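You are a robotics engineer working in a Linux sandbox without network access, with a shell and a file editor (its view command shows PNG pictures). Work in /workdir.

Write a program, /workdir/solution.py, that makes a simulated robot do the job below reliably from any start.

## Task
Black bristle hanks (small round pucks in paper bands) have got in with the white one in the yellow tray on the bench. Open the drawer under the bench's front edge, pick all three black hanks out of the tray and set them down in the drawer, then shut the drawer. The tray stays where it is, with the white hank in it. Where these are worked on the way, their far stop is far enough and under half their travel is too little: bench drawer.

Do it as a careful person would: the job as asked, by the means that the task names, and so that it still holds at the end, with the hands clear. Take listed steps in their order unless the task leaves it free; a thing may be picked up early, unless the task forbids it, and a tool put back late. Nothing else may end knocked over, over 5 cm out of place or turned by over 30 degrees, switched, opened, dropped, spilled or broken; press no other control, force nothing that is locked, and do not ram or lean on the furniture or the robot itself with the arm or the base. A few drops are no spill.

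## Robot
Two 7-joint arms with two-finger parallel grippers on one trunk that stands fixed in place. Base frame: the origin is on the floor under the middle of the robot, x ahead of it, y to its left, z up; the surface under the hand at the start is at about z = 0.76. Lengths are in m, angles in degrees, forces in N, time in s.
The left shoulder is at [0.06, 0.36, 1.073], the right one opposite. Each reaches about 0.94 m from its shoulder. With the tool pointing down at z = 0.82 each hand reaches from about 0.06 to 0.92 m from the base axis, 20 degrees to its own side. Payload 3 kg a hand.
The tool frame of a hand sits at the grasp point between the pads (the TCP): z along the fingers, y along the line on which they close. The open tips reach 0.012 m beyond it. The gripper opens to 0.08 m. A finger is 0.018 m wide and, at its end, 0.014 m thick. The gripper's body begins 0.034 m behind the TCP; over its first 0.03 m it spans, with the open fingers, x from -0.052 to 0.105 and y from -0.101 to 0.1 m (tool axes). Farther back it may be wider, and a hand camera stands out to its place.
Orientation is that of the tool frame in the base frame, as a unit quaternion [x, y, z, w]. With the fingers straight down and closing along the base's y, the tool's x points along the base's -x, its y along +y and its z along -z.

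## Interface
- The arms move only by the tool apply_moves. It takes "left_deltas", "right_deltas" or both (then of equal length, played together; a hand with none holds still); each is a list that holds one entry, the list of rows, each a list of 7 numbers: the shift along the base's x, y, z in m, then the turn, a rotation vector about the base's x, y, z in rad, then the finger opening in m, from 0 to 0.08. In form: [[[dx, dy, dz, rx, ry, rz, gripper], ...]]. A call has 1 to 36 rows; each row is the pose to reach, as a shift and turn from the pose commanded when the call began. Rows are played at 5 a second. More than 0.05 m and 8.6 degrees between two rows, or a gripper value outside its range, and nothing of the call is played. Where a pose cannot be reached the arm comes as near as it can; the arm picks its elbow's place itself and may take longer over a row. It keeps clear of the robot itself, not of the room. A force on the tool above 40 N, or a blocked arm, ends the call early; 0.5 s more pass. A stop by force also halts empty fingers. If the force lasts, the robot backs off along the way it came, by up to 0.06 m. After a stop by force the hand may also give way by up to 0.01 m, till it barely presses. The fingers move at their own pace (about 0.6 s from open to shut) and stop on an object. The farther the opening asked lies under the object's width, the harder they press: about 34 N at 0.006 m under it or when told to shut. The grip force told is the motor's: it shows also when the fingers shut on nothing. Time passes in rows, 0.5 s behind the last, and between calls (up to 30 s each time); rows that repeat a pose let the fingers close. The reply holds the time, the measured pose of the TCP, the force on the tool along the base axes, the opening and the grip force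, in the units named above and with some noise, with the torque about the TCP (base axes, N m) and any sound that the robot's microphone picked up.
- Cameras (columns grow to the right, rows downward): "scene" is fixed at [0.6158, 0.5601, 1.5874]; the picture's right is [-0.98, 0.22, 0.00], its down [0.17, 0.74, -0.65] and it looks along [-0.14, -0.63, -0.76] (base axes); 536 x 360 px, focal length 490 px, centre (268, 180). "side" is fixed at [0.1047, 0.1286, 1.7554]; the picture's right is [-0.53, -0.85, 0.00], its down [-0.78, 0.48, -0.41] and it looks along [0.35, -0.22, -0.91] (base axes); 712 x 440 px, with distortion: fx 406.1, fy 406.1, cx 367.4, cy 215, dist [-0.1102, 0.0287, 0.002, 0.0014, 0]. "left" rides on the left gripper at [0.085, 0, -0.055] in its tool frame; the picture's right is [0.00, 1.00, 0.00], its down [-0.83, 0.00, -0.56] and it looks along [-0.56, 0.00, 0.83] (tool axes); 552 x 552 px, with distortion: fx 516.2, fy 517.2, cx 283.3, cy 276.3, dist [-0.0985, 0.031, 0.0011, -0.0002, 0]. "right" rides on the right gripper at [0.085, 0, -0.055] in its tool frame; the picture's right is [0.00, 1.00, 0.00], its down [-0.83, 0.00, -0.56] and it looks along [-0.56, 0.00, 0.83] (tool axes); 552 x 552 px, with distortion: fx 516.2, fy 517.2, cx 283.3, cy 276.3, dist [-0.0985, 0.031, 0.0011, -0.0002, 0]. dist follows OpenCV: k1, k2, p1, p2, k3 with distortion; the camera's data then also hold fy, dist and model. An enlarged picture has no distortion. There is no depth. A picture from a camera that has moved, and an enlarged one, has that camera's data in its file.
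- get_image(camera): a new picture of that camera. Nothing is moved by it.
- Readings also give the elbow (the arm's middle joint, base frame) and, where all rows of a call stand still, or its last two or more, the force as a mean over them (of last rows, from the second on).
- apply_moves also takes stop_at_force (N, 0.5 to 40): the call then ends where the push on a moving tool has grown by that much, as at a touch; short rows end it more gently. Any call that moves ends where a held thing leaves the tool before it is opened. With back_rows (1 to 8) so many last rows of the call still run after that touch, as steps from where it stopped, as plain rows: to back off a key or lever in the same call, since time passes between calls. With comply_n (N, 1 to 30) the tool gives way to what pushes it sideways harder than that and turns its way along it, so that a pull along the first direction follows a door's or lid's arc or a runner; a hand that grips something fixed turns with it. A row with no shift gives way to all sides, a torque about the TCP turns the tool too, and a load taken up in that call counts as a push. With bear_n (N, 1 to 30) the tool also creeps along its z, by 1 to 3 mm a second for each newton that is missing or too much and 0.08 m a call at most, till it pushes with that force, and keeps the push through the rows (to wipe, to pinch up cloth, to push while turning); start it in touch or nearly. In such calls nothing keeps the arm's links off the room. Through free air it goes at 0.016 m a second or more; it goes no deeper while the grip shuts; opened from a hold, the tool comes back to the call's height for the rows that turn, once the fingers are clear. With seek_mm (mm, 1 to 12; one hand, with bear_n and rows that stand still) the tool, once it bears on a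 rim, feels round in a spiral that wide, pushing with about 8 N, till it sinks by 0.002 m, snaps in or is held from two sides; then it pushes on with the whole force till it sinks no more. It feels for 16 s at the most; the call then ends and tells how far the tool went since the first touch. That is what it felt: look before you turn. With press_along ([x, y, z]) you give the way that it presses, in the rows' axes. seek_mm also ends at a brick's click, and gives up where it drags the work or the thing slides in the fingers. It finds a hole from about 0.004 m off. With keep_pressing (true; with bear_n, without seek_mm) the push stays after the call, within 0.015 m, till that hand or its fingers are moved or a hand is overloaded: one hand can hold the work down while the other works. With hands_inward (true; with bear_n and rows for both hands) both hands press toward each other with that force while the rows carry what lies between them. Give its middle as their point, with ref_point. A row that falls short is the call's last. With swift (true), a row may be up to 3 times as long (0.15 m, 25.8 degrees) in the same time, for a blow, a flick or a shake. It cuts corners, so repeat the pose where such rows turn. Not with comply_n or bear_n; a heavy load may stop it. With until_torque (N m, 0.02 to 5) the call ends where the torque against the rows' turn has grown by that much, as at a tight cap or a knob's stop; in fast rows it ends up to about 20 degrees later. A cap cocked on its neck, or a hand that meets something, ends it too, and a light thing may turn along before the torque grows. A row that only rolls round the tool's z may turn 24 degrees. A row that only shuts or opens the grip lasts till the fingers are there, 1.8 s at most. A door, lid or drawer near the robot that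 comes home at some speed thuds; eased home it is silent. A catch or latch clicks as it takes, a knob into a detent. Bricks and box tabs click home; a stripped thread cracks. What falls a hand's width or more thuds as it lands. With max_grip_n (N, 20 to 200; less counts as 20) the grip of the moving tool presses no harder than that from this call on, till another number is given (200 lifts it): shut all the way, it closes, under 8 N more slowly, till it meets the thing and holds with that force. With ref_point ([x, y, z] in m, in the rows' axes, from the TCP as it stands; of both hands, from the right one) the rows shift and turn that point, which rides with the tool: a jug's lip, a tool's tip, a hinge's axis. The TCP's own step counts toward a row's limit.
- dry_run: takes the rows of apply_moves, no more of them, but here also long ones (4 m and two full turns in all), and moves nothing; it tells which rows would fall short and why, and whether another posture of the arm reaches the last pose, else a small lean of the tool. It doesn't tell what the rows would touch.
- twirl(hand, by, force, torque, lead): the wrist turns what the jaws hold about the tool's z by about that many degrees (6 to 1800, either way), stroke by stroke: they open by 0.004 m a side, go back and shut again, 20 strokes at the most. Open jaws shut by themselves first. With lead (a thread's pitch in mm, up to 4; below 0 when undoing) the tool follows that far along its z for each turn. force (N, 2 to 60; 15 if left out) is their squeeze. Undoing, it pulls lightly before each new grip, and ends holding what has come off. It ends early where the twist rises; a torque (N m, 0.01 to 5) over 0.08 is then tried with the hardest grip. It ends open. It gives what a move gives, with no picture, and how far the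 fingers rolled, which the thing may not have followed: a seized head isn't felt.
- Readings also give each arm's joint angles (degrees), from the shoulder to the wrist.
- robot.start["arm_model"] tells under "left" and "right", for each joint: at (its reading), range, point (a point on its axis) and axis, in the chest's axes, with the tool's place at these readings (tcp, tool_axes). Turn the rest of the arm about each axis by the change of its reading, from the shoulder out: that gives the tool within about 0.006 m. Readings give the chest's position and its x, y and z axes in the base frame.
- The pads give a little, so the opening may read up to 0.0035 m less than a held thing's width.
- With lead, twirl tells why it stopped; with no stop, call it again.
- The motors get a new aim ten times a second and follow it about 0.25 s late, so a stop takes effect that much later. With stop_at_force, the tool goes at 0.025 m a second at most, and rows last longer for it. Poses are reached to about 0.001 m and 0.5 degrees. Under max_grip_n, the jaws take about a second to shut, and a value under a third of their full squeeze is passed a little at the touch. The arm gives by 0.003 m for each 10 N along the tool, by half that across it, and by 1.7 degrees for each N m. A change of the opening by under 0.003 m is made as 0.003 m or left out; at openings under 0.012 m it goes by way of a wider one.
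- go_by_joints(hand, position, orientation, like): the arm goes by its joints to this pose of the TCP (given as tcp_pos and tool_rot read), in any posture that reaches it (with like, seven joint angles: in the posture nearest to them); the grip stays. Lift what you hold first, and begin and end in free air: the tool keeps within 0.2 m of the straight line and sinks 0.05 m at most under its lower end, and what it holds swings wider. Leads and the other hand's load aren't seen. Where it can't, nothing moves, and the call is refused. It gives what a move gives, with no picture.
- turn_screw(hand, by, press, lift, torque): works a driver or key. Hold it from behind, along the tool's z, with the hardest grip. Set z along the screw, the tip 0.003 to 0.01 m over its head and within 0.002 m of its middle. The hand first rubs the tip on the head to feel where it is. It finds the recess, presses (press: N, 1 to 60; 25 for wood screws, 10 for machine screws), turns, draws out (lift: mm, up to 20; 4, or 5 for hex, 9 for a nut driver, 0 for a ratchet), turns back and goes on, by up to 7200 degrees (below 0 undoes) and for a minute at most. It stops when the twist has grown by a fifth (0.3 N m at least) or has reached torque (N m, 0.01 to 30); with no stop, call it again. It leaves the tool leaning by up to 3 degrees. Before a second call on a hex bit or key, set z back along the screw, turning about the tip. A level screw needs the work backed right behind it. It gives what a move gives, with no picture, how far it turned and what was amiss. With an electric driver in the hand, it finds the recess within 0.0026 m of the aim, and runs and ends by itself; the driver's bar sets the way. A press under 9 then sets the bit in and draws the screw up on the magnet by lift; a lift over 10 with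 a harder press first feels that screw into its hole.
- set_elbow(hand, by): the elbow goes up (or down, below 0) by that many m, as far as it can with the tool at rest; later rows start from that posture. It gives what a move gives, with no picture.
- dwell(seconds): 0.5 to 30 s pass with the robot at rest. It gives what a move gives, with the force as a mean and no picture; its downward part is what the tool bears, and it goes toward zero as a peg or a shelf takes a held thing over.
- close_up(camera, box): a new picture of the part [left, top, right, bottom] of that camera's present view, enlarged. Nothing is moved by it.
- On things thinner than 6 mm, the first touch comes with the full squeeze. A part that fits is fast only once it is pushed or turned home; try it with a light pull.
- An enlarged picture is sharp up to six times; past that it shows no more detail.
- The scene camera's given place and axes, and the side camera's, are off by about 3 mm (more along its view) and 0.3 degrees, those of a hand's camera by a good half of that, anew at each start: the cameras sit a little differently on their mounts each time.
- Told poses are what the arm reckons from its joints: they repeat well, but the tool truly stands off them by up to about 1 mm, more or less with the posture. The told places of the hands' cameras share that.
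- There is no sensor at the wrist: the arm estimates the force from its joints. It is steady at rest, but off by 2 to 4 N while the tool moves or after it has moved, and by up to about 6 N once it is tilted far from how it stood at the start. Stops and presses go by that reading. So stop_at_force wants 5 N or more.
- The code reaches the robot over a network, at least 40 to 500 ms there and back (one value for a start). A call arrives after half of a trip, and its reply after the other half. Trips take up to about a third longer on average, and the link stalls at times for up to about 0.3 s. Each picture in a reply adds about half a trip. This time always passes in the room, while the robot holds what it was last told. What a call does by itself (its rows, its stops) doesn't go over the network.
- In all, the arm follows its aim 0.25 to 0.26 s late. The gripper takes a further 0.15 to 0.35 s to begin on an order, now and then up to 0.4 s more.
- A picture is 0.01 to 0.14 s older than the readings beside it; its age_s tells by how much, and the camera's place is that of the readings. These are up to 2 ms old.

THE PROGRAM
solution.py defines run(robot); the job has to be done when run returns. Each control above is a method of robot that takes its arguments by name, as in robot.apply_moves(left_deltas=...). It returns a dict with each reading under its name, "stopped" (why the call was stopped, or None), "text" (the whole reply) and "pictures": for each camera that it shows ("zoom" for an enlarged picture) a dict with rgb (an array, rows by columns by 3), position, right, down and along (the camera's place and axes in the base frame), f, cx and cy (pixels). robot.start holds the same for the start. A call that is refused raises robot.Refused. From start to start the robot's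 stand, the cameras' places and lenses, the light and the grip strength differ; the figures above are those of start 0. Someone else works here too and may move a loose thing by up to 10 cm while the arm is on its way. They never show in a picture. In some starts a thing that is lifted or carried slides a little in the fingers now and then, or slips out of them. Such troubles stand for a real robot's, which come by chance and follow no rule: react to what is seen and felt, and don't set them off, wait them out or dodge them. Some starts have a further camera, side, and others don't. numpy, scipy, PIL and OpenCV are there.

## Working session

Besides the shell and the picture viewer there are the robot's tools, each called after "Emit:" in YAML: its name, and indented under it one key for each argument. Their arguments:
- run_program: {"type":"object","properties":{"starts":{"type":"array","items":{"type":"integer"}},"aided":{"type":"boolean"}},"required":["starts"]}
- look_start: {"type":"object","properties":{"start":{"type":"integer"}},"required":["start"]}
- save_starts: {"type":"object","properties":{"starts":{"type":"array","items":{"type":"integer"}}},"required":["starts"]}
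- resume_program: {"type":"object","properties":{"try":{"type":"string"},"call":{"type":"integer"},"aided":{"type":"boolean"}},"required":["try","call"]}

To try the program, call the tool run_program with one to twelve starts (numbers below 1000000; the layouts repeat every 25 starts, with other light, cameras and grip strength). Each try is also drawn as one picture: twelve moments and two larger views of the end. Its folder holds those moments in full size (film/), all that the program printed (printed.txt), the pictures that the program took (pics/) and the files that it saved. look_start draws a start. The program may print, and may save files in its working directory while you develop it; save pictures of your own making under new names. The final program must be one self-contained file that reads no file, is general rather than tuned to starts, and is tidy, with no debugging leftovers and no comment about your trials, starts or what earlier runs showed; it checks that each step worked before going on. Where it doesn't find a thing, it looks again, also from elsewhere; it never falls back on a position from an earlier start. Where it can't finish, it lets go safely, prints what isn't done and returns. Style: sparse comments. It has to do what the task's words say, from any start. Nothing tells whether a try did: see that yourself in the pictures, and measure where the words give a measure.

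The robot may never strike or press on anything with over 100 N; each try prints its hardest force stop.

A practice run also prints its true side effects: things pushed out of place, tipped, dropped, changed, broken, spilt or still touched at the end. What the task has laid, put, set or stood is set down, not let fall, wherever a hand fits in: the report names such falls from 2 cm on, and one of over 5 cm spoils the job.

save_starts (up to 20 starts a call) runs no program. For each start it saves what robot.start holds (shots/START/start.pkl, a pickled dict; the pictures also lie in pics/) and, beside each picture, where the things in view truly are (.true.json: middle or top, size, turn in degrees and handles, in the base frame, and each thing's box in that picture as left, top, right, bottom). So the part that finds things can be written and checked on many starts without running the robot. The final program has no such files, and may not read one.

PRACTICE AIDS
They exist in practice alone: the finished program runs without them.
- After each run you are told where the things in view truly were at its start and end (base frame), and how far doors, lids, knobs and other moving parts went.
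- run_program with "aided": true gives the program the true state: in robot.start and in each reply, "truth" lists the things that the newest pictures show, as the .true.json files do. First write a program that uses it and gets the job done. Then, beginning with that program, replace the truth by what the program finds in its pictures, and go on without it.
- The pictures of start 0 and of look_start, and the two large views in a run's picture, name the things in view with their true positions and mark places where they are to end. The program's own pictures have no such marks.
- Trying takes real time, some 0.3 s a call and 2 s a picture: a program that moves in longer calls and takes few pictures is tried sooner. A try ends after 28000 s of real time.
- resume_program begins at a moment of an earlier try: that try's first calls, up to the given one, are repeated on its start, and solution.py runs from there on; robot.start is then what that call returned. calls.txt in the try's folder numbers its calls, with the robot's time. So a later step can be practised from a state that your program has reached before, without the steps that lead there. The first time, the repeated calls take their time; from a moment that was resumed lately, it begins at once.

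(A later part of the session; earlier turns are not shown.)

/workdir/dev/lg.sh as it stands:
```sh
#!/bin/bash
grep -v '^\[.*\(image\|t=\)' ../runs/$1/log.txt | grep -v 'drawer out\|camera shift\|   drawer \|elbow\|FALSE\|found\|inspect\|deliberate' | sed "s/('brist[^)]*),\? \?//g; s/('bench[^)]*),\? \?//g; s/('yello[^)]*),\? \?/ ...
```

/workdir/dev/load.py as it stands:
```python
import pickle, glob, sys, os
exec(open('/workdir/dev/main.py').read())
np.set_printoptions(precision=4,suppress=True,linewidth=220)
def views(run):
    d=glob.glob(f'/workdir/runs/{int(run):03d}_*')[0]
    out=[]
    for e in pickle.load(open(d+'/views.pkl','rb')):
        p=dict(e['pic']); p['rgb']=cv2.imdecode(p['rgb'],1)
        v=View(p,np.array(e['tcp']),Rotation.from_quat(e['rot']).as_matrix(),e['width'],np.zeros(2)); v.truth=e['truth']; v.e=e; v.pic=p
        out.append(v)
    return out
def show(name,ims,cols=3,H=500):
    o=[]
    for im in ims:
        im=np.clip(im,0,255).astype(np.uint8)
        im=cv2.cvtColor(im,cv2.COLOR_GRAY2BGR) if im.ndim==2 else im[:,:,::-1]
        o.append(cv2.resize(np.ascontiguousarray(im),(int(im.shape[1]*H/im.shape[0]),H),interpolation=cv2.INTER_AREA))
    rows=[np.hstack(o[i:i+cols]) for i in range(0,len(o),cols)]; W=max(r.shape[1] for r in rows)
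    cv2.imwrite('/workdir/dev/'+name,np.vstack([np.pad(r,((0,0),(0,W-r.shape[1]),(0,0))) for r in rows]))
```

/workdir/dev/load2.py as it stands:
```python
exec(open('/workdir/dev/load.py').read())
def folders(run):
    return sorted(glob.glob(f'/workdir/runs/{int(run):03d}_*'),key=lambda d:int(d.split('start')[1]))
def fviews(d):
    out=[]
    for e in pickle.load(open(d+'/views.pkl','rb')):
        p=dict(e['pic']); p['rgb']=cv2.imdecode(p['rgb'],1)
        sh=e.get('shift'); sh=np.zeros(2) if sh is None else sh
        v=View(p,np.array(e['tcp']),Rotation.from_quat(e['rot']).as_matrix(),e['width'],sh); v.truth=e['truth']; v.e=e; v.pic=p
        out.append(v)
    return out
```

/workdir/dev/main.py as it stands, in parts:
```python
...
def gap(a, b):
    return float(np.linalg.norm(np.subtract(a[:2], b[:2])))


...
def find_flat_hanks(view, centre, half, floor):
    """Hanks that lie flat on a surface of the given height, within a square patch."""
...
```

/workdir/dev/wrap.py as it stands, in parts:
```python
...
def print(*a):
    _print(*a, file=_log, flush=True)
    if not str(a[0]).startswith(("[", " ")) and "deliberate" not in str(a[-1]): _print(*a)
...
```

Emit:
run_program:
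  starts: [52,53,55,56,58,59,60,61,63,64,66,69]
  aided: true

```text
start 52: the program ran to its end; ended at 268 s after 118 calls; force stops 0; side effects: none; picture: runs/020_start52/film.png
truly, at the start (base frame, m): bench drawer middle [0.658, -0.02, 0.669], slid to 0.0 (shut 0.0, open 0.25); black bristle hank middle [0.705, -0.006, 0.778], turned -90.0 degrees; black bristle hank middle [0.705, 0.078, 0.778], turned -90.0 degrees; black bristle hank middle [0.805, -0.006, 0.778], turned -90.0 degrees; paper band middle [0.705, -0.006, 0.778], turned -90.0 degrees; dotted arm cloth middle [0.86, -0.242, 0.766], its own corners [[0.797, -0.109, 0.763], [0.825, -0.381, 0.763], [0.83, -0.382, 0.769], [0.803, -0.111, 0.769]], 53% lying open; paper band middle [0.705, 0.078, 0.778], turned -90.0 degrees; paper band middle [0.805, -0.006, 0.778], turned -90.0 degrees; yellow hank tray middle [0.753, 0.036, 0.782], turned -90.0 degrees; bristle hank middle [0.85, 0.372, 0.774], turned -20.0 degrees; paper band middle [0.85, 0.372, 0.774], turned -20.0 degrees; bristle hank middle [0.805, 0.078, 0.778], turned -90.0 degrees; paper band middle [0.805, 0.078, 0.778], turned -90.0 degrees; black feeder lever middle [0.921, 0.314, 0.831], turned to -0.0 degrees (shut 0.0, open 8.0); hairpin wire middle [0.94, -0.221, 0.762], turned -83.0 degrees; hairpin wire middle [0.939, -0.228, 0.76], turned -81.0 degrees
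truly, at the end (base frame, m): bench drawer middle [0.658, -0.02, 0.669], slid to -0.0 (shut 0.0, open 0.25); black bristle hank middle [0.647, 0.055, 0.662], turned -135.0 degrees; black bristle hank middle [0.649, -0.095, 0.662], turned -35.0 degrees; black bristle hank middle [0.708, -0.05, 0.662], turned -140.0 degrees
truly, parts that move: bench drawer slides from 0 (shut) to 250 (open) mm: 0 at the start, 0 to 241.2 on the way, -0 at the end; black feeder lever turns from 0 (shut) to 8 (open) degrees: -0 at the start, -0 to -0 on the way, -0 at the end; picker slide slides from 0 (shut) to 22 (open) mm: -0 at the start, -0 to -0 on the way, -0 at the end; white clamp lever turns from 0 (shut) to 60 (open) degrees: 0 at the start, 0 to 0 on the way, 0 at the end
cpu 4.2

start 53: the program ran to its end; ended at 317 s after 118 calls; force stops 0; side effects: none; picture: runs/020_start53/film.png
truly, at the start (base frame, m): bench drawer middle [0.658, -0.07, 0.669], slid to 0.0 (shut 0.0, open 0.25); black bristle hank middle [0.705, -0.056, 0.778], turned -90.0 degrees; black bristle hank middle [0.705, 0.028, 0.778], turned -90.0 degrees; black bristle hank middle [0.805, -0.056, 0.778], turned -90.0 degrees; paper band middle [0.705, 0.028, 0.778], turned -90.0 degrees; dotted arm cloth middle [0.86, -0.292, 0.766], its own corners [[0.797, -0.159, 0.763], [0.825, -0.431, 0.763], [0.83, -0.432, 0.769], [0.803, -0.161, 0.769]], 53% lying open; paper band middle [0.705, -0.056, 0.778], turned -90.0 degrees; paper band middle [0.805, -0.056, 0.778], turned -90.0 degrees; yellow hank tray middle [0.753, -0.014, 0.782], turned -90.0 degrees; bristle hank middle [0.805, 0.028, 0.778], turned -90.0 degrees; paper band middle [0.805, 0.028, 0.778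], turned -90.0 degrees; hairpin wire middle [0.939, -0.278, 0.76], turned -81.0 degrees; hairpin wire middle [0.94, -0.271, 0.762], turned -83.0 degrees; hairpin wire middle [0.944, -0.27, 0.763], turned -81.0 degrees; hairpin wire middle [0.946, -0.266, 0.764], turned -84.0 degrees; hairpin wire middle [0.952, -0.281, 0.767], turned -82.0 degrees
truly, at the end (base frame, m): bench drawer middle [0.658, -0.07, 0.669], slid to -0.0 (shut 0.0, open 0.25); black bristle hank middle [0.606, 0.003, 0.662], turned -135.0 degrees; black bristle hank middle [0.647, -0.147, 0.662], turned -35.0 degrees; black bristle hank middle [0.719, -0.146, 0.662], turned -35.0 degrees
truly, parts that move: bench drawer slides from 0 (shut) to 250 (open) mm: 0 at the start, 0 to 242.2 on the way, -0 at the end; taped feeder weight slides from 50 (shut) to 158 (open) mm: 49.4 at the start, 49.4 to 49.4 on the way, 49.4 at the end; black feeder lever turns from 0 (shut) to 8 (open) degrees: -0 at the start, -0 to -0 on the way, -0 at the end; picker slide slides from 0 (shut) to 22 (open) mm: -0 at the start, -0 to -0 on the way, -0 at the end; white clamp lever turns from 0 (shut) to 60 (open) degrees: 0 at the start, 0 to 0 on the way, 0 at the end
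cpu 4.3

start 55: the program ran to its end; ended at 324 s after 118 calls; force stops 0; side effects: none; picture: runs/020_start55/film.png
truly, at the start (base frame, m): bench drawer middle [0.658, -0.02, 0.669], slid to 0.0 (shut 0.0, open 0.25); black bristle hank middle [0.705, -0.006, 0.778], turned -90.0 degrees; black bristle hank middle [0.705, 0.078, 0.778], turned -90.0 degrees; black bristle hank middle [0.805, -0.006, 0.778], turned -90.0 degrees; paper band middle [0.705, 0.078, 0.778], turned -90.0 degrees; paper band middle [0.705, -0.006, 0.778], turned -90.0 degrees; yellow hank tray middle [0.753, 0.036, 0.782], turned -90.0 degrees; bristle hank middle [0.805, 0.078, 0.778], turned -90.0 degrees; paper band middle [0.805, 0.078, 0.778], turned -90.0 degrees; dotted arm cloth middle [0.86, -0.242, 0.766], its own corners [[0.797, -0.109, 0.763], [0.825, -0.381, 0.763], [0.83, -0.382, 0.769], [0.803, -0.111, 0.769]], 53% lying open; paper band middle [0.805, -0.006, 0.778], turned -90.0 degrees
truly, at the end (base frame, m): bench drawer middle [0.658, -0.02, 0.669], slid to -0.0 (shut 0.0, open 0.25); black bristle hank middle [0.643, -0.095, 0.662], turned -135.0 degrees; black bristle hank middle [0.645, 0.055, 0.662], turned -35.0 degrees; black bristle hank middle [0.714, -0.08, 0.662], turned -140.0 degrees
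truly, parts that move: bench drawer slides from 0 (shut) to 250 (open) mm: 0 at the start, 0 to 243.8 on the way, -0 at the end; blue rod lock knob turns from 0 (shut) to 120 (open) degrees: -0 at the start, -0 to -0 on the way, -0 at the end; taped feeder weight slides from 50 (shut) to 158 (open) mm: 49.4 at the start, 49.4 to 49.4 on the way, 49.4 at the end; black feeder lever turns from 0 (shut) to 8 (open) degrees: -0 at the start, -0 to -0 on the way, -0 at the end; picker slide slides from 0 (shut) to 22 (open) mm: -0 at the start, -0 to -0 on the way, -0 at the end; white clamp lever turns from 0 (shut) to 60 (open) degrees: 0 at the start, 0 to 0 on the way, 0 at the end
cpu 4.1

start 56: the program ran to its end; ended at 309 s after 136 calls; force stops 0; side effects: none; picture: runs/020_start56/film.png
truly, at the start (base frame, m): bench drawer middle [0.658, -0.07, 0.669], slid to 0.0 (shut 0.0, open 0.25); black bristle hank middle [0.705, -0.056, 0.778], turned -90.0 degrees; black bristle hank middle [0.705, 0.028, 0.778], turned -90.0 degrees; black bristle hank middle [0.805, -0.056, 0.778], turned -90.0 degrees; taped feeder weight middle [0.995, 0.215, 1.162], slid to 0.0494 (shut 0.05, open 0.158); paper band middle [0.705, 0.028, 0.778], turned -90.0 degrees; black feeder lever middle [0.922, 0.264, 0.831], turned to -0.0 degrees (shut 0.0, open 8.0); bristle hank middle [0.85, 0.322, 0.774], turned -20.0 degrees; paper band middle [0.85, 0.322, 0.774], turned -20.0 degrees; paper band middle [0.705, -0.056, 0.778], turned -90.0 degrees; bristle hank middle [0.805, 0.028, 0.778], turned -90.0 degrees; paper band middle [0.805, 0.028, 0.778], turned -90.0 degrees; bristle hank middle [0.868, 0.385, 0.774], turned -90.0 degrees; paper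 band middle [0.868, 0.385, 0.774], turned -90.0 degrees; yellow hank tray middle [0.753, -0.014, 0.782], turned -90.0 degrees; picker slide middle [0.987, 0.23, 0.804], slid to -0.0 (shut 0.0, open 0.022)
truly, at the end (base frame, m): bench drawer middle [0.658, -0.07, 0.669], slid to 0.0 (shut 0.0, open 0.25); black bristle hank middle [0.645, -0.146, 0.662], turned -135.0 degrees; black bristle hank middle [0.605, 0.004, 0.662], turned -36.0 degrees; black bristle hank middle [0.717, -0.129, 0.662], turned -35.0 degrees
truly, parts that move: bench drawer slides from 0 (shut) to 250 (open) mm: 0 at the start, 0 to 244.2 on the way, 0 at the end; taped feeder weight slides from 50 (shut) to 158 (open) mm: 49.4 at the start, 49.4 to 49.4 on the way, 49.4 at the end; black feeder lever turns from 0 (shut) to 8 (open) degrees: -0 at the start, -0 to -0 on the way, -0 at the end; picker slide slides from 0 (shut) to 22 (open) mm: -0 at the start, -0 to -0 on the way, -0 at the end; white clamp lever turns from 0 (shut) to 60 (open) degrees: 0 at the start, 0 to 0 on the way, 0 at the end; clamp jaw slides from 0 (shut) to 8 (open) mm: 0 at the start, 0 to 0 on the way, 0 at the end
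Moving a hank: the hank slipped out of the fingers
cpu 10.9

start 58: the program ran to its end; ended at 271 s after 118 calls; force stops 0; side effects: none; picture: runs/020_start58/film.png
truly, at the start (base frame, m): bench drawer middle [0.658, -0.02, 0.669], slid to 0.0 (shut 0.0, open 0.25); black bristle hank middle [0.705, -0.006, 0.778], turned -90.0 degrees; black bristle hank middle [0.705, 0.078, 0.778], turned -90.0 degrees; black bristle hank middle [0.805, -0.006, 0.778], turned -90.0 degrees; paper band middle [0.705, 0.078, 0.778], turned -90.0 degrees; paper band middle [0.705, -0.006, 0.778], turned -90.0 degrees; bristle hank middle [0.85, 0.372, 0.774], turned -20.0 degrees; paper band middle [0.85, 0.372, 0.774], turned -20.0 degrees; black feeder lever middle [0.922, 0.314, 0.831], turned to -0.0 degrees (shut 0.0, open 8.0); taped feeder weight middle [0.995, 0.265, 1.162], slid to 0.0494 (shut 0.05, open 0.158); bristle hank middle [0.805, 0.078, 0.778], turned -90.0 degrees; paper band middle [0.805, 0.078, 0.778], turned -90.0 degrees; yellow hank tray middle [0.753, 0.036, 0.782], turned -90.0 degrees; bristle hank middle [0.868, 0.435, 0.774], turned -90.0 degrees; paper band middle [0.868, 0.435, 0.774], turned -90.0 degrees; paper band middle [0.805, -0.006, 0.778], turned -90.0 degrees
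truly, at the end (base frame, m): bench drawer middle [0.658, -0.02, 0.669], slid to -0.0 (shut 0.0, open 0.25); black bristle hank middle [0.646, 0.053, 0.662], turned -135.0 degrees; black bristle hank middle [0.645, -0.096, 0.662], turned -35.0 degrees; black bristle hank middle [0.716, -0.082, 0.662], turned -140.0 degrees
truly, parts that move: bench drawer slides from 0 (shut) to 250 (open) mm: 0 at the start, 0 to 243.7 on the way, -0 at the end; black feeder lever turns from 0 (shut) to 8 (open) degrees: -0 at the start, -0 to -0 on the way, -0 at the end; taped feeder weight slides from 50 (shut) to 158 (open) mm: 49.4 at the start, 49.4 to 49.4 on the way, 49.4 at the end; picker slide slides from 0 (shut) to 22 (open) mm: -0 at the start, -0 to -0 on the way, -0 at the end; white clamp lever turns from 0 (shut) to 60 (open) degrees: 0 at the start, 0 to 0 on the way, 0 at the end
cpu 4.3

start 59: the program ran to its end; ended at 277 s after 123 calls; force stops 0; side effects: none; picture: runs/020_start59/film.png
truly, at the start (base frame, m): bench drawer middle [0.658, -0.07, 0.669], slid to 0.0 (shut 0.0, open 0.25); black bristle hank middle [0.705, -0.056, 0.778], turned -90.0 degrees; black bristle hank middle [0.705, 0.028, 0.778], turned -90.0 degrees; black bristle hank middle [0.805, -0.056, 0.778], turned -90.0 degrees; paper band middle [0.705, 0.028, 0.778], turned -90.0 degrees; paper band middle [0.705, -0.056, 0.778], turned -90.0 degrees; dotted arm cloth middle [0.86, -0.292, 0.766], its own corners [[0.797, -0.159, 0.763], [0.825, -0.431, 0.763], [0.83, -0.432, 0.769], [0.803, -0.161, 0.769]], 53% lying open; yellow hank tray middle [0.753, -0.014, 0.782], turned -90.0 degrees; paper band middle [0.805, -0.056, 0.778], turned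 -90.0 degrees; bristle hank middle [0.805, 0.028, 0.778], turned -90.0 degrees; paper band middle [0.805, 0.028, 0.778], turned -90.0 degrees; hairpin wire middle [0.94, -0.271, 0.762], turned -83.0 degrees; hairpin wire middle [0.939, -0.278, 0.76], turned -81.0 degrees; hairpin wire middle [0.944, -0.27, 0.763], turned -81.0 degrees; hairpin wire middle [0.946, -0.266, 0.764], turned -84.0 degrees; hairpin wire middle [0.952, -0.281, 0.767], turned -82.0 degrees
truly, at the end (base frame, m): bench drawer middle [0.658, -0.07, 0.669], slid to 0.0 (shut 0.0, open 0.25); black bristle hank middle [0.648, 0.004, 0.662], turned -134.0 degrees; black bristle hank middle [0.609, -0.146, 0.662], turned -35.0 degrees; black bristle hank middle [0.688, -0.161, 0.662], turned -80.0 degrees
truly, parts that move: bench drawer slides from 0 (shut) to 250 (open) mm: 0 at the start, 0 to 242.1 on the way, 0 at the end; blue rod lock knob turns from 0 (shut) to 120 (open) degrees: -0 at the start, -0 to -0 on the way, -0 at the end; taped feeder weight slides from 50 (shut) to 158 (open) mm: 49.4 at the start, 49.4 to 49.4 on the way, 49.4 at the end; black feeder lever turns from 0 (shut) to 8 (open) degrees: -0 at the start, -0 to -0 on the way, -0 at the end; picker slide slides from 0 (shut) to 22 (open) mm: -0 at the start, -0 to -0 on the way, -0 at the end; white clamp lever turns from 0 (shut) to 60 (open) degrees: 0 at the start, 0 to 0 on the way, 0 at the end
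cpu 4.1

start 60: the program ran to its end; ended at 284 s after 121 calls; force stops 0; side effects: none; picture: runs/020_start60/film.png
truly, at the start (base frame, m): bench drawer middle [0.658, 0.03, 0.669], slid to 0.0 (shut 0.0, open 0.25); black bristle hank middle [0.705, 0.044, 0.778], turned -90.0 degrees; black bristle hank middle [0.705, 0.128, 0.778], turned -90.0 degrees; black bristle hank middle [0.805, 0.044, 0.778], turned -90.0 degrees; paper band middle [0.705, 0.128, 0.778], turned -90.0 degrees; dotted arm cloth middle [0.86, -0.192, 0.766], its own corners [[0.797, -0.059, 0.763], [0.825, -0.331, 0.763], [0.83, -0.332, 0.769], [0.803, -0.061, 0.769]], 53% lying open; paper band middle [0.705, 0.044, 0.778], turned -90.0 degrees; yellow hank tray middle [0.753, 0.086, 0.782], turned -90.0 degrees; bristle hank middle [0.805, 0.128, 0.778], turned -90.0 degrees; paper band middle [0.805, 0.128, 0.778], turned -90.0 degrees; paper band middle [0.805, 0.044, 0.778], turned -90.0 degrees; hairpin wire middle [0.939, -0.178, 0.76], turned -81.0 degrees; hairpin wire middle [0.94, -0.171, 0.762], turned -83.0 degrees; hairpin wire middle [0.944, -0.17, 0.763], turned -81.0 degrees; hairpin wire middle [0.946, -0.166, 0.764], turned -84.0 degrees; hairpin wire middle [0.952, -0.181, 0.767], turned -82.0 degrees
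truly, at the end (base frame, m): bench drawer middle [0.658, 0.03, 0.669], slid to -0.0 (shut 0.0, open 0.25); black bristle hank middle [0.648, -0.045, 0.662], turned -145.0 degrees; black bristle hank middle [0.646, 0.105, 0.662], turned -31.0 degrees; black bristle hank middle [0.717, -0.015, 0.662], turned -45.0 degrees
truly, parts that move: bench drawer slides from 0 (shut) to 250 (open) mm: 0 at the start, 0 to 242.5 on the way, -0 at the end; blue rod lock knob turns from 0 (shut) to 120 (open) degrees: -0 at the start, -0 to -0 on the way, -0 at the end; taped feeder weight slides from 50 (shut) to 158 (open) mm: 49.4 at the start, 49.4 to 49.4 on the way, 49.4 at the end; black feeder lever turns from 0 (shut) to 8 (open) degrees: -0 at the start, -0 to -0 on the way, -0 at the end; picker slide slides from 0 (shut) to 22 (open) mm: -0 at the start, -0 to -0 on the way, -0 at the end; white clamp lever turns from 0 (shut) to 60 (open) degrees: 0 at the start, 0 to 0 on the way, 0 at the end
cpu 4.3

start 61: the program ran to its end; ended at 297 s after 118 calls; force stops 0; side effects: none; picture: runs/020_start61/film.png
truly, at the start (base frame, m): bench drawer middle [0.658, -0.02, 0.669], slid to 0.0 (shut 0.0, open 0.25); black bristle hank middle [0.705, -0.006, 0.778], turned -90.0 degrees; black bristle hank middle [0.705, 0.078, 0.778], turned -90.0 degrees; black bristle hank middle [0.805, -0.006, 0.778], turned -90.0 degrees; paper band middle [0.705, 0.078, 0.778], turned -90.0 degrees; paper band middle [0.705, -0.006, 0.778], turned -90.0 degrees; yellow hank tray middle [0.753, 0.036, 0.782], turned -90.0 degrees; bristle hank middle [0.805, 0.078, 0.778], turned -90.0 degrees; paper band middle [0.805, 0.078, 0.778], turned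 -90.0 degrees; dotted arm cloth middle [0.86, -0.242, 0.766], its own corners [[0.797, -0.109, 0.763], [0.825, -0.381, 0.763], [0.83, -0.382, 0.769], [0.803, -0.111, 0.769]], 53% lying open
truly, at the end (base frame, m): bench drawer middle [0.658, -0.02, 0.669], slid to 0.0 (shut 0.0, open 0.25); black bristle hank middle [0.646, 0.054, 0.662], turned -135.0 degrees; black bristle hank middle [0.643, -0.095, 0.662], turned -35.0 degrees; black bristle hank middle [0.716, -0.095, 0.662], turned -145.0 degrees
truly, parts that move: bench drawer slides from 0 (shut) to 250 (open) mm: 0 at the start, 0 to 243.9 on the way, 0 at the end; blue rod lock knob turns from 0 (shut) to 120 (open) degrees: -0 at the start, -0 to -0 on the way, -0 at the end; taped feeder weight slides from 50 (shut) to 158 (open) mm: 49.4 at the start, 49.4 to 49.4 on the way, 49.4 at the end; black feeder lever turns from 0 (shut) to 8 (open) degrees: -0 at the start, -0 to -0 on the way, -0 at the end; picker slide slides from 0 (shut) to 22 (open) mm: -0 at the start, -0 to -0 on the way, -0 at the end; white clamp lever turns from 0 (shut) to 60 (open) degrees: 0 at the start, 0 to 0 on the way, 0 at the end
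cpu 4.3

start 63: the program ran to its end; ended at 269 s after 118 calls; force stops 0; side effects: none; picture: runs/020_start63/film.png
truly, at the start (base frame, m): bench drawer middle [0.658, -0.02, 0.669], slid to 0.0 (shut 0.0, open 0.25); black bristle hank middle [0.705, -0.006, 0.778], turned -90.0 degrees; black bristle hank middle [0.705, 0.078, 0.778], turned -90.0 degrees; black bristle hank middle [0.805, -0.006, 0.778], turned -90.0 degrees; paper band middle [0.705, 0.078, 0.778], turned -90.0 degrees; paper band middle [0.705, -0.006, 0.778], turned -90.0 degrees; yellow hank tray middle [0.753, 0.036, 0.782], turned -90.0 degrees; dotted arm cloth middle [0.86, -0.242, 0.766], its own corners [[0.797, -0.109, 0.763], [0.825, -0.381, 0.763], [0.83, -0.382, 0.769], [0.803, -0.111, 0.769]], 53% lying open; bristle hank middle [0.805, 0.078, 0.778], turned -90.0 degrees; paper band middle [0.805, 0.078, 0.778], turned -90.0 degrees
truly, at the end (base frame, m): bench drawer middle [0.658, -0.02, 0.669], slid to -0.0 (shut 0.0, open 0.25); black bristle hank middle [0.647, 0.056, 0.662], turned -135.0 degrees; black bristle hank middle [0.646, -0.094, 0.662], turned -35.0 degrees; black bristle hank middle [0.716, -0.096, 0.662], turned -140.0 degrees
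truly, parts that move: bench drawer slides from 0 (shut) to 250 (open) mm: 0 at the start, 0 to 243.5 on the way, -0 at the end; blue rod lock knob turns from 0 (shut) to 120 (open) degrees: -0 at the start, -0 to -0 on the way, -0 at the end; taped feeder weight slides from 50 (shut) to 158 (open) mm: 49.4 at the start, 49.4 to 49.4 on the way, 49.4 at the end; black feeder lever turns from 0 (shut) to 8 (open) degrees: -0 at the start, -0 to -0 on the way, -0 at the end; picker slide slides from 0 (shut) to 22 (open) mm: -0 at the start, -0 to -0 on the way, -0 at the end; white clamp lever turns from 0 (shut) to 60 (open) degrees: 0 at the start, 0 to 0 on the way, 0 at the end
cpu 4.0

start 64: the program ran to its end; ended at 294 s after 120 calls; force stops 0; side effects: none; picture: runs/020_start64/film.png
truly, at the start (base frame, m): bench drawer middle [0.708, -0.07, 0.669], slid to 0.0 (shut 0.0, open 0.25); black bristle hank middle [0.755, -0.056, 0.778], turned -90.0 degrees; black bristle hank middle [0.755, 0.028, 0.778], turned -90.0 degrees; black bristle hank middle [0.855, -0.056, 0.778], turned -90.0 degrees; paper band middle [0.755, 0.028, 0.778], turned -90.0 degrees; paper band middle [0.755, -0.056, 0.778], turned -90.0 degrees; yellow hank tray middle [0.803, -0.014, 0.782], turned -90.0 degrees; bristle hank middle [0.855, 0.028, 0.778], turned -90.0 degrees; paper band middle [0.855, 0.028, 0.778], turned -90.0 degrees; paper band middle [0.855, -0.056, 0.778], turned -90.0 degrees
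truly, at the end (base frame, m): bench drawer middle [0.708, -0.07, 0.669], slid to -0.0 (shut 0.0, open 0.25); black bristle hank middle [0.66, -0.146, 0.662], turned -135.0 degrees; black bristle hank middle [0.729, -0.16, 0.662], turned 180.0 degrees; black bristle hank middle [0.77, -0.01, 0.662], turned -180.0 degrees
truly, parts that move: bench drawer slides from 0 (shut) to 250 (open) mm: 0 at the start, 0 to 241.8 on the way, -0 at the end; blue rod lock knob turns from 0 (shut) to 120 (open) degrees: -0 at the start, -0 to -0 on the way, -0 at the end; taped feeder weight slides from 50 (shut) to 158 (open) mm: 49.4 at the start, 49.4 to 49.4 on the way, 49.4 at the end; black feeder lever turns from 0 (shut) to 8 (open) degrees: -0 at the start, -0 to -0 on the way, -0 at the end; picker slide slides from 0 (shut) to 22 (open) mm: -0 at the start, -0 to -0 on the way, -0 at the end; white clamp lever turns from 0 (shut) to 60 (open) degrees: 0 at the start, 0 to 0 on the way, 0 at the end
cpu 4.0

start 66: the program ran to its end; ended at 320 s after 120 calls; force stops 0; side effects: none; picture: runs/020_start66/film.png
truly, at the start (base frame, m): bench drawer middle [0.708, -0.07, 0.669], slid to 0.0 (shut 0.0, open 0.25); black bristle hank middle [0.755, -0.056, 0.778], turned -90.0 degrees; black bristle hank middle [0.755, 0.028, 0.778], turned -90.0 degrees; black bristle hank middle [0.855, -0.056, 0.778], turned -90.0 degrees; paper band middle [0.755, 0.028, 0.778], turned -90.0 degrees; paper band middle [0.755, -0.056, 0.778], turned -90.0 degrees; yellow hank tray middle [0.803, -0.014, 0.782], turned -90.0 degrees; bristle hank middle [0.9, 0.322, 0.774], turned -20.0 degrees; paper band middle [0.9, 0.322, 0.774], turned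 -20.0 degrees; bristle hank middle [0.855, 0.028, 0.778], turned -90.0 degrees; paper band middle [0.855, 0.028, 0.778], turned -90.0 degrees; black feeder lever middle [0.971, 0.264, 0.831], turned to -0.0 degrees (shut 0.0, open 8.0); bristle hank middle [0.918, 0.385, 0.774], turned -90.0 degrees; paper band middle [0.918, 0.385, 0.774], turned -90.0 degrees
truly, at the end (base frame, m): bench drawer middle [0.708, -0.07, 0.669], slid to -0.0 (shut 0.0, open 0.25); black bristle hank middle [0.718, 0.004, 0.662], turned -120.0 degrees; black bristle hank middle [0.73, -0.162, 0.662], turned -180.0 degrees; black bristle hank middle [0.777, -0.041, 0.662], turned -165.0 degrees
truly, parts that move: bench drawer slides from 0 (shut) to 250 (open) mm: 0 at the start, 0 to 243.9 on the way, -0 at the end; black feeder lever turns from 0 (shut) to 8 (open) degrees: -0 at the start, -0 to -0 on the way, -0 at the end; taped feeder weight slides from 50 (shut) to 158 (open) mm: 49.4 at the start, 49.4 to 49.4 on the way, 49.4 at the end; picker slide slides from 0 (shut) to 22 (open) mm: -0 at the start, -0 to -0 on the way, -0 at the end; white clamp lever turns from 0 (shut) to 60 (open) degrees: 0 at the start, 0 to 0 on the way, 0 at the end
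cpu 4.2

start 69: the program ran to its end; ended at 337 s after 138 calls; force stops 0; side effects: none; picture: runs/020_start69/film.png
truly, at the start (base frame, m): bench drawer middle [0.708, -0.07, 0.669], slid to 0.0 (shut 0.0, open 0.25); black bristle hank middle [0.755, -0.056, 0.778], turned -90.0 degrees; black bristle hank middle [0.755, 0.028, 0.778], turned -90.0 degrees; black bristle hank middle [0.855, -0.056, 0.778], turned -90.0 degrees; paper band middle [0.755, -0.056, 0.778], turned -90.0 degrees; paper band middle [0.755, 0.028, 0.778], turned -90.0 degrees
truly, at the end (base frame, m): bench drawer middle [0.708, -0.07, 0.669], slid to -0.0 (shut 0.0, open 0.25); black bristle hank middle [0.657, -0.146, 0.662], turned -134.0 degrees; black bristle hank middle [0.728, -0.16, 0.662], turned 180.0 degrees; black bristle hank middle [0.737, 0.001, 0.662], turned -15.0 degrees
truly, parts that move: bench drawer slides from 0 (shut) to 250 (open) mm: 0 at the start, 0 to 243.6 on the way, -0 at the end; blue rod lock knob turns from 0 (shut) to 120 (open) degrees: -0 at the start, -0 to -0 on the way, -0 at the end; taped feeder weight slides from 50 (shut) to 158 (open) mm: 49.4 at the start, 49.4 to 49.4 on the way, 49.4 at the end; black feeder lever turns from 0 (shut) to 8 (open) degrees: -0 at the start, -0 to -0 on the way, -0 at the end; picker slide slides from 0 (shut) to 22 (open) mm: -0 at the start, -0 to -0 on the way, -0 at the end; white clamp lever turns from 0 (shut) to 60 (open) degrees: 0 at the start, 0 to 0 on the way, 0 at the end
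Moving a hank: the hank slipped out of the fingers
cpu 11.1
```

```bash
cd /workdir/dev; grep -B6 -A8 "touch at.*0.0159" ../runs/0*/log.txt | cut -c8-250; for s in 56 69; do ./lg.sh 020_start$s 200 | grep -B2 -A4 slipped; grep -B3 "slipped" ../runs/020_start$s/log.txt | cut -c1-250; done
```

```text
/016_start45/log.txt-[106] t=236.8 r n=3 {'max_grip_n': 35} p=[0.6936, 0.063, 0.7935] F=[-1.7, -0.9, 0.3] w=0.056 g=19.8 q=[27, 69, 5, 48, 13, 71, 59] 
/016_start45/log.txt-[107] t=239.0 r n=8 {} p=[0.6929, 0.063, 0.8677] F=[1.5, -0.7, -2.6] w=0.056 g=19.9 q=[26, 61, 5, 51, 13, 76, 60] 
/016_start45/log.txt-[108] t=244.0 r n=22 {} p=[0.4398, 0.0411, 0.8686] F=[0.9, -0.3, -0.3] w=0.056 g=20.0 q=[51, 20, -12, 142, -34, -16, 27] 
/016_start45/log.txt-[109] t=246.6 r n=10 {} p=[0.4402, 0.0416, 0.7393] F=[-0.1, 0.4, -0.6] w=0.056 g=19.8 q=[59, 44, -19, 133, -25, -32, 25] 
/016_start45/log.txt-[110] t=249.2 r n=5 {'stop_at_force': 10} p=[0.4399, 0.0415, 0.7014] F=[0.3, -1.4, 0.0] w=0.056 g=19.7 q=[44, 49, 1, 131, -3, -33, -1] 
/016_start45/log.txt-[111] t=250.3 r n=24 {'stop_at_force': 6} p=[0.4399, 0.0415, 0.7003] F=[0.7, -0.2, -1.7] w=0.056 g=19.7 q=[44, 49, 1, 131, -3, -33, -1] 
/016_start45/log.txt:   touch at [0.0001 0.0002 0.0159]
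/016_start45/log.txt-Moving a hank: the hank met no floor
/016_start45/log.txt-[112] t=253.7 r n=14 {} p=[0.4398, 0.0412, 0.8684] F=[0.0, -0.4, -0.7] w=0.056 g=19.8 q=[39, 19, 5, 144, -5, -15, 0] 
/016_start45/log.txt-[113] t=258.7 r n=22 {} p=[0.6932, 0.0627, 0.8677] F=[0.0, -2.2, -0.7] w=0.056 g=19.5 q=[35, 62, -12, 50, 29, 79, 54] 
/016_start45/log.txt-[114] t=260.1 r n=4 {} p=[0.6938, 0.0627, 0.8489] F=[0.4, -0.9, 0.6] w=0.056 g=19.9 q=[35, 64, -12, 50, 30, 77, 54] 
/016_start45/log.txt-[115] t=262.5 r n=5 {'stop_at_force': 10} p=[0.693, 0.0615, 0.8086] F=[1.6, -1.0, -1.7] w=0.056 g=19.8 q=[35, 67, -11, 49, 30, 74, 53] 
/016_start45/log.txt-[116] t=265.7 r n=23 {'stop_at_force': 6} p=[0.6929, 0.0624, 0.7935] F=[-0.2, -1.4, -0.1] w=0.056 g=19.9 q=[35, 69, -11, 48, 30, 74, 53] STOP stopped in row 13 (right hand): the force on the tool changed by as much as was 
/016_start45/log.txt-   touch at [-0.0003 -0.      0.0001]
/016_start45/log.txt-[117] t=267.3 r n=3 {} p=[0.6929, 0.0624, 0.7935] F=[-0.1, 0.1, 0.4] w=0.0699 g=0.1 q=[34, 70, -11, 47, 30, 74, 53] 
set-down [ 0.402 -0.146  0.662] 5.0 room 0.0122 tilt -12.0
confirm flat -0.62
Moving a hank: the hank slipped out of the fingers
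truth [(0.704, 0.027, 0.778, 0)]
hanks [([0.7045, -0.0565, 0.778], -0.57), ([0.7029, 0.0261, 0.778], -0.74), ([0.8043, -0.0565, 0.778], -0.49)]
grasp [0.703 0.026 0.778] right -50.0 -12.0 0.055 room 0.0084
set-down [0.361 0.004 0.662] 5.0 room 0.0116 tilt -12.0
[45] t=95.9 r n=5 {'stop_at_force': 9} p=[0.7058, 0.0268, 0.7836] F=[1.4, 0.3, -1.0] w=0.0653 g=0.1 q=[28, 61, 0, 65, 13, 57, 71] 
[46] t=97.7 r n=3 {'max_grip_n': 35} p=[0.7058, 0.0267, 0.7836] F=[1.1, 0.3, -1.0] w=0.0543 g=34.7 q=[28, 61, 0, 65, 13, 57, 71] 
[47] t=99.2 r n=7 {} p=[0.7055, 0.0268, 0.8375] F=[-0.1, -0.2, -0.9] w=0.0382 g=0.0 q=[28, 55, 0, 67, 13, 60, 71] STOP stopped in row 6 (right hand): the held thing left the tool; the commanded pose is now the measured one
Moving a hank: the hank slipped out of the fingers
set-down [ 0.505 -0.011  0.662] 35.0 room 0.0142 tilt 28.0
confirm flat -0.72
Moving a hank: the hank slipped out of the fingers
truth [(0.783, -0.047, 0.778, 0)]
hanks [([0.4152, -0.1452, 0.662], -0.47), ([0.4851, -0.1595, 0.662], -0.48), ([0.783, -0.0467, 0.778], -0.67)]
grasp [ 0.783 -0.047  0.778] right -45.0 0.0 0.055 room 0.0084
set-down [0.495 0.004 0.662] 35.0 room 0.0116 tilt 0.0
[82] t=182.8 r n=3 {'max_grip_n': 35} p=[0.8546, -0.0571, 0.7895] F=[-2.3, 1.1, 0.3] w=0.053 g=35.1 q=[11, 76, 14, 44, 11, 42, -58] 
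[83] t=184.9 r n=7 {} p=[0.8551, -0.0565, 0.8452] F=[-1.6, -0.1, -1.5] w=0.053 g=34.7 q=[10, 68, 14, 50, 11, 43, -57] 
[84] t=186.9 r n=15 {} p=[0.7352, -0.0409, 0.8453] F=[-1.8, 1.4, -2.5] w=0.0 g=25.2 q=[12, 44, 14, 97, 18, 16, -50] STOP stopped in row 6 (right hand): the held thing left the tool; the commanded pose is now the measured one
Moving a hank: the hank slipped out of the fingers
```

```bash
cd /workdir/dev; grep -h "confirm flat" ../runs/0*/log.txt | awk '{print $3}' | sort -g | awk '{a[NR]=$1} END{print NR; for(i=1;i<=6;i++) printf "%s ",a[i]; print ""; for(i=NR-12;i<=NR;i++) printf "%s ",a[i]; print ""}'; cat > t10.py <<'EOF'
exec(open('load2.py').read())
import multiprocessing as mp
def job(d):
    out=[]
    try: V=fviews(d)
    except Exception: return out
    for v in V[:22]:
        T=[t for t in (v.truth or []) if t['name'].endswith('bristle hank') and 0.776<t['centre'][2]<0.78 and (t['tilt']<5 or t['tilt']>175)]
        if not T: continue
        c=np.mean([t['centre'] for t in T],0)
        for h in find_flat_hanks(v,c,0.13,0.764):
            for t in T:
                if gap(h.middle,t['centre'])<0.015: out.append((t['name'][:5],round(float(h.contrast),2),'close' if v.e['tcp'][2]<0.88 else 'far',d[-12:],t['centre']))
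    return out
with mp.Pool(2) as p: R=sum(p.map(job,sum((folders(r) for r in (9,10,11,20)),[])),[])
for k in ('close','far'):
  for n in ('black','brist'):
    F=sorted([r for r in R if r[0]==n and r[2]==k],key=lambda r:r[1]); print(k,n,len(F),[(f[1],f[3][-2:]) for f in F[:6]],[(f[1],f[3][-2:]) for f in F[-6:]])
EOF
python3 t10.py
```

```text
90
None None None -0.95 -0.91 -0.86 
-0.6 -0.6 -0.6 -0.58 -0.57 -0.56 -0.56 -0.43 -0.43 -0.42 -0.38 -0.37 -0.27 
close black 312 [(-0.91, '58'), (-0.89, '26'), (-0.89, '27'), (-0.88, 't5'), (-0.88, '14'), (-0.86, 't7')] [(-0.33, '26'), (-0.32, '28'), (-0.27, '53'), (-0.21, '10'), (-0.13, '17'), (-0.08, '16')]
close brist 30 [(0.14, '14'), (0.15, '19'), (0.16, '16'), (0.21, '15'), (0.21, '69'), (0.22, '64')] [(0.38, '55'), (0.39, '15'), (0.4, '21'), (0.4, '22'), (0.41, '52'), (0.6, '31')]
far black 713 [(-0.85, '30'), (-0.84, '23'), (-0.82, 't2'), (-0.82, '14'), (-0.82, '33'), (-0.82, '33')] [(-0.36, '30'), (-0.36, '31'), (-0.36, '31'), (-0.36, '36'), (-0.36, '66'), (-0.35, '36')]
far brist 282 [(0.23, '58'), (0.26, '56'), (0.27, '23'), (0.27, '28'), (0.29, '26'), (0.3, '27')] [(0.54, '66'), (0.55, '69'), (0.57, '17'), (0.57, '17'), (0.58, '17'), (0.58, '17')]
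```

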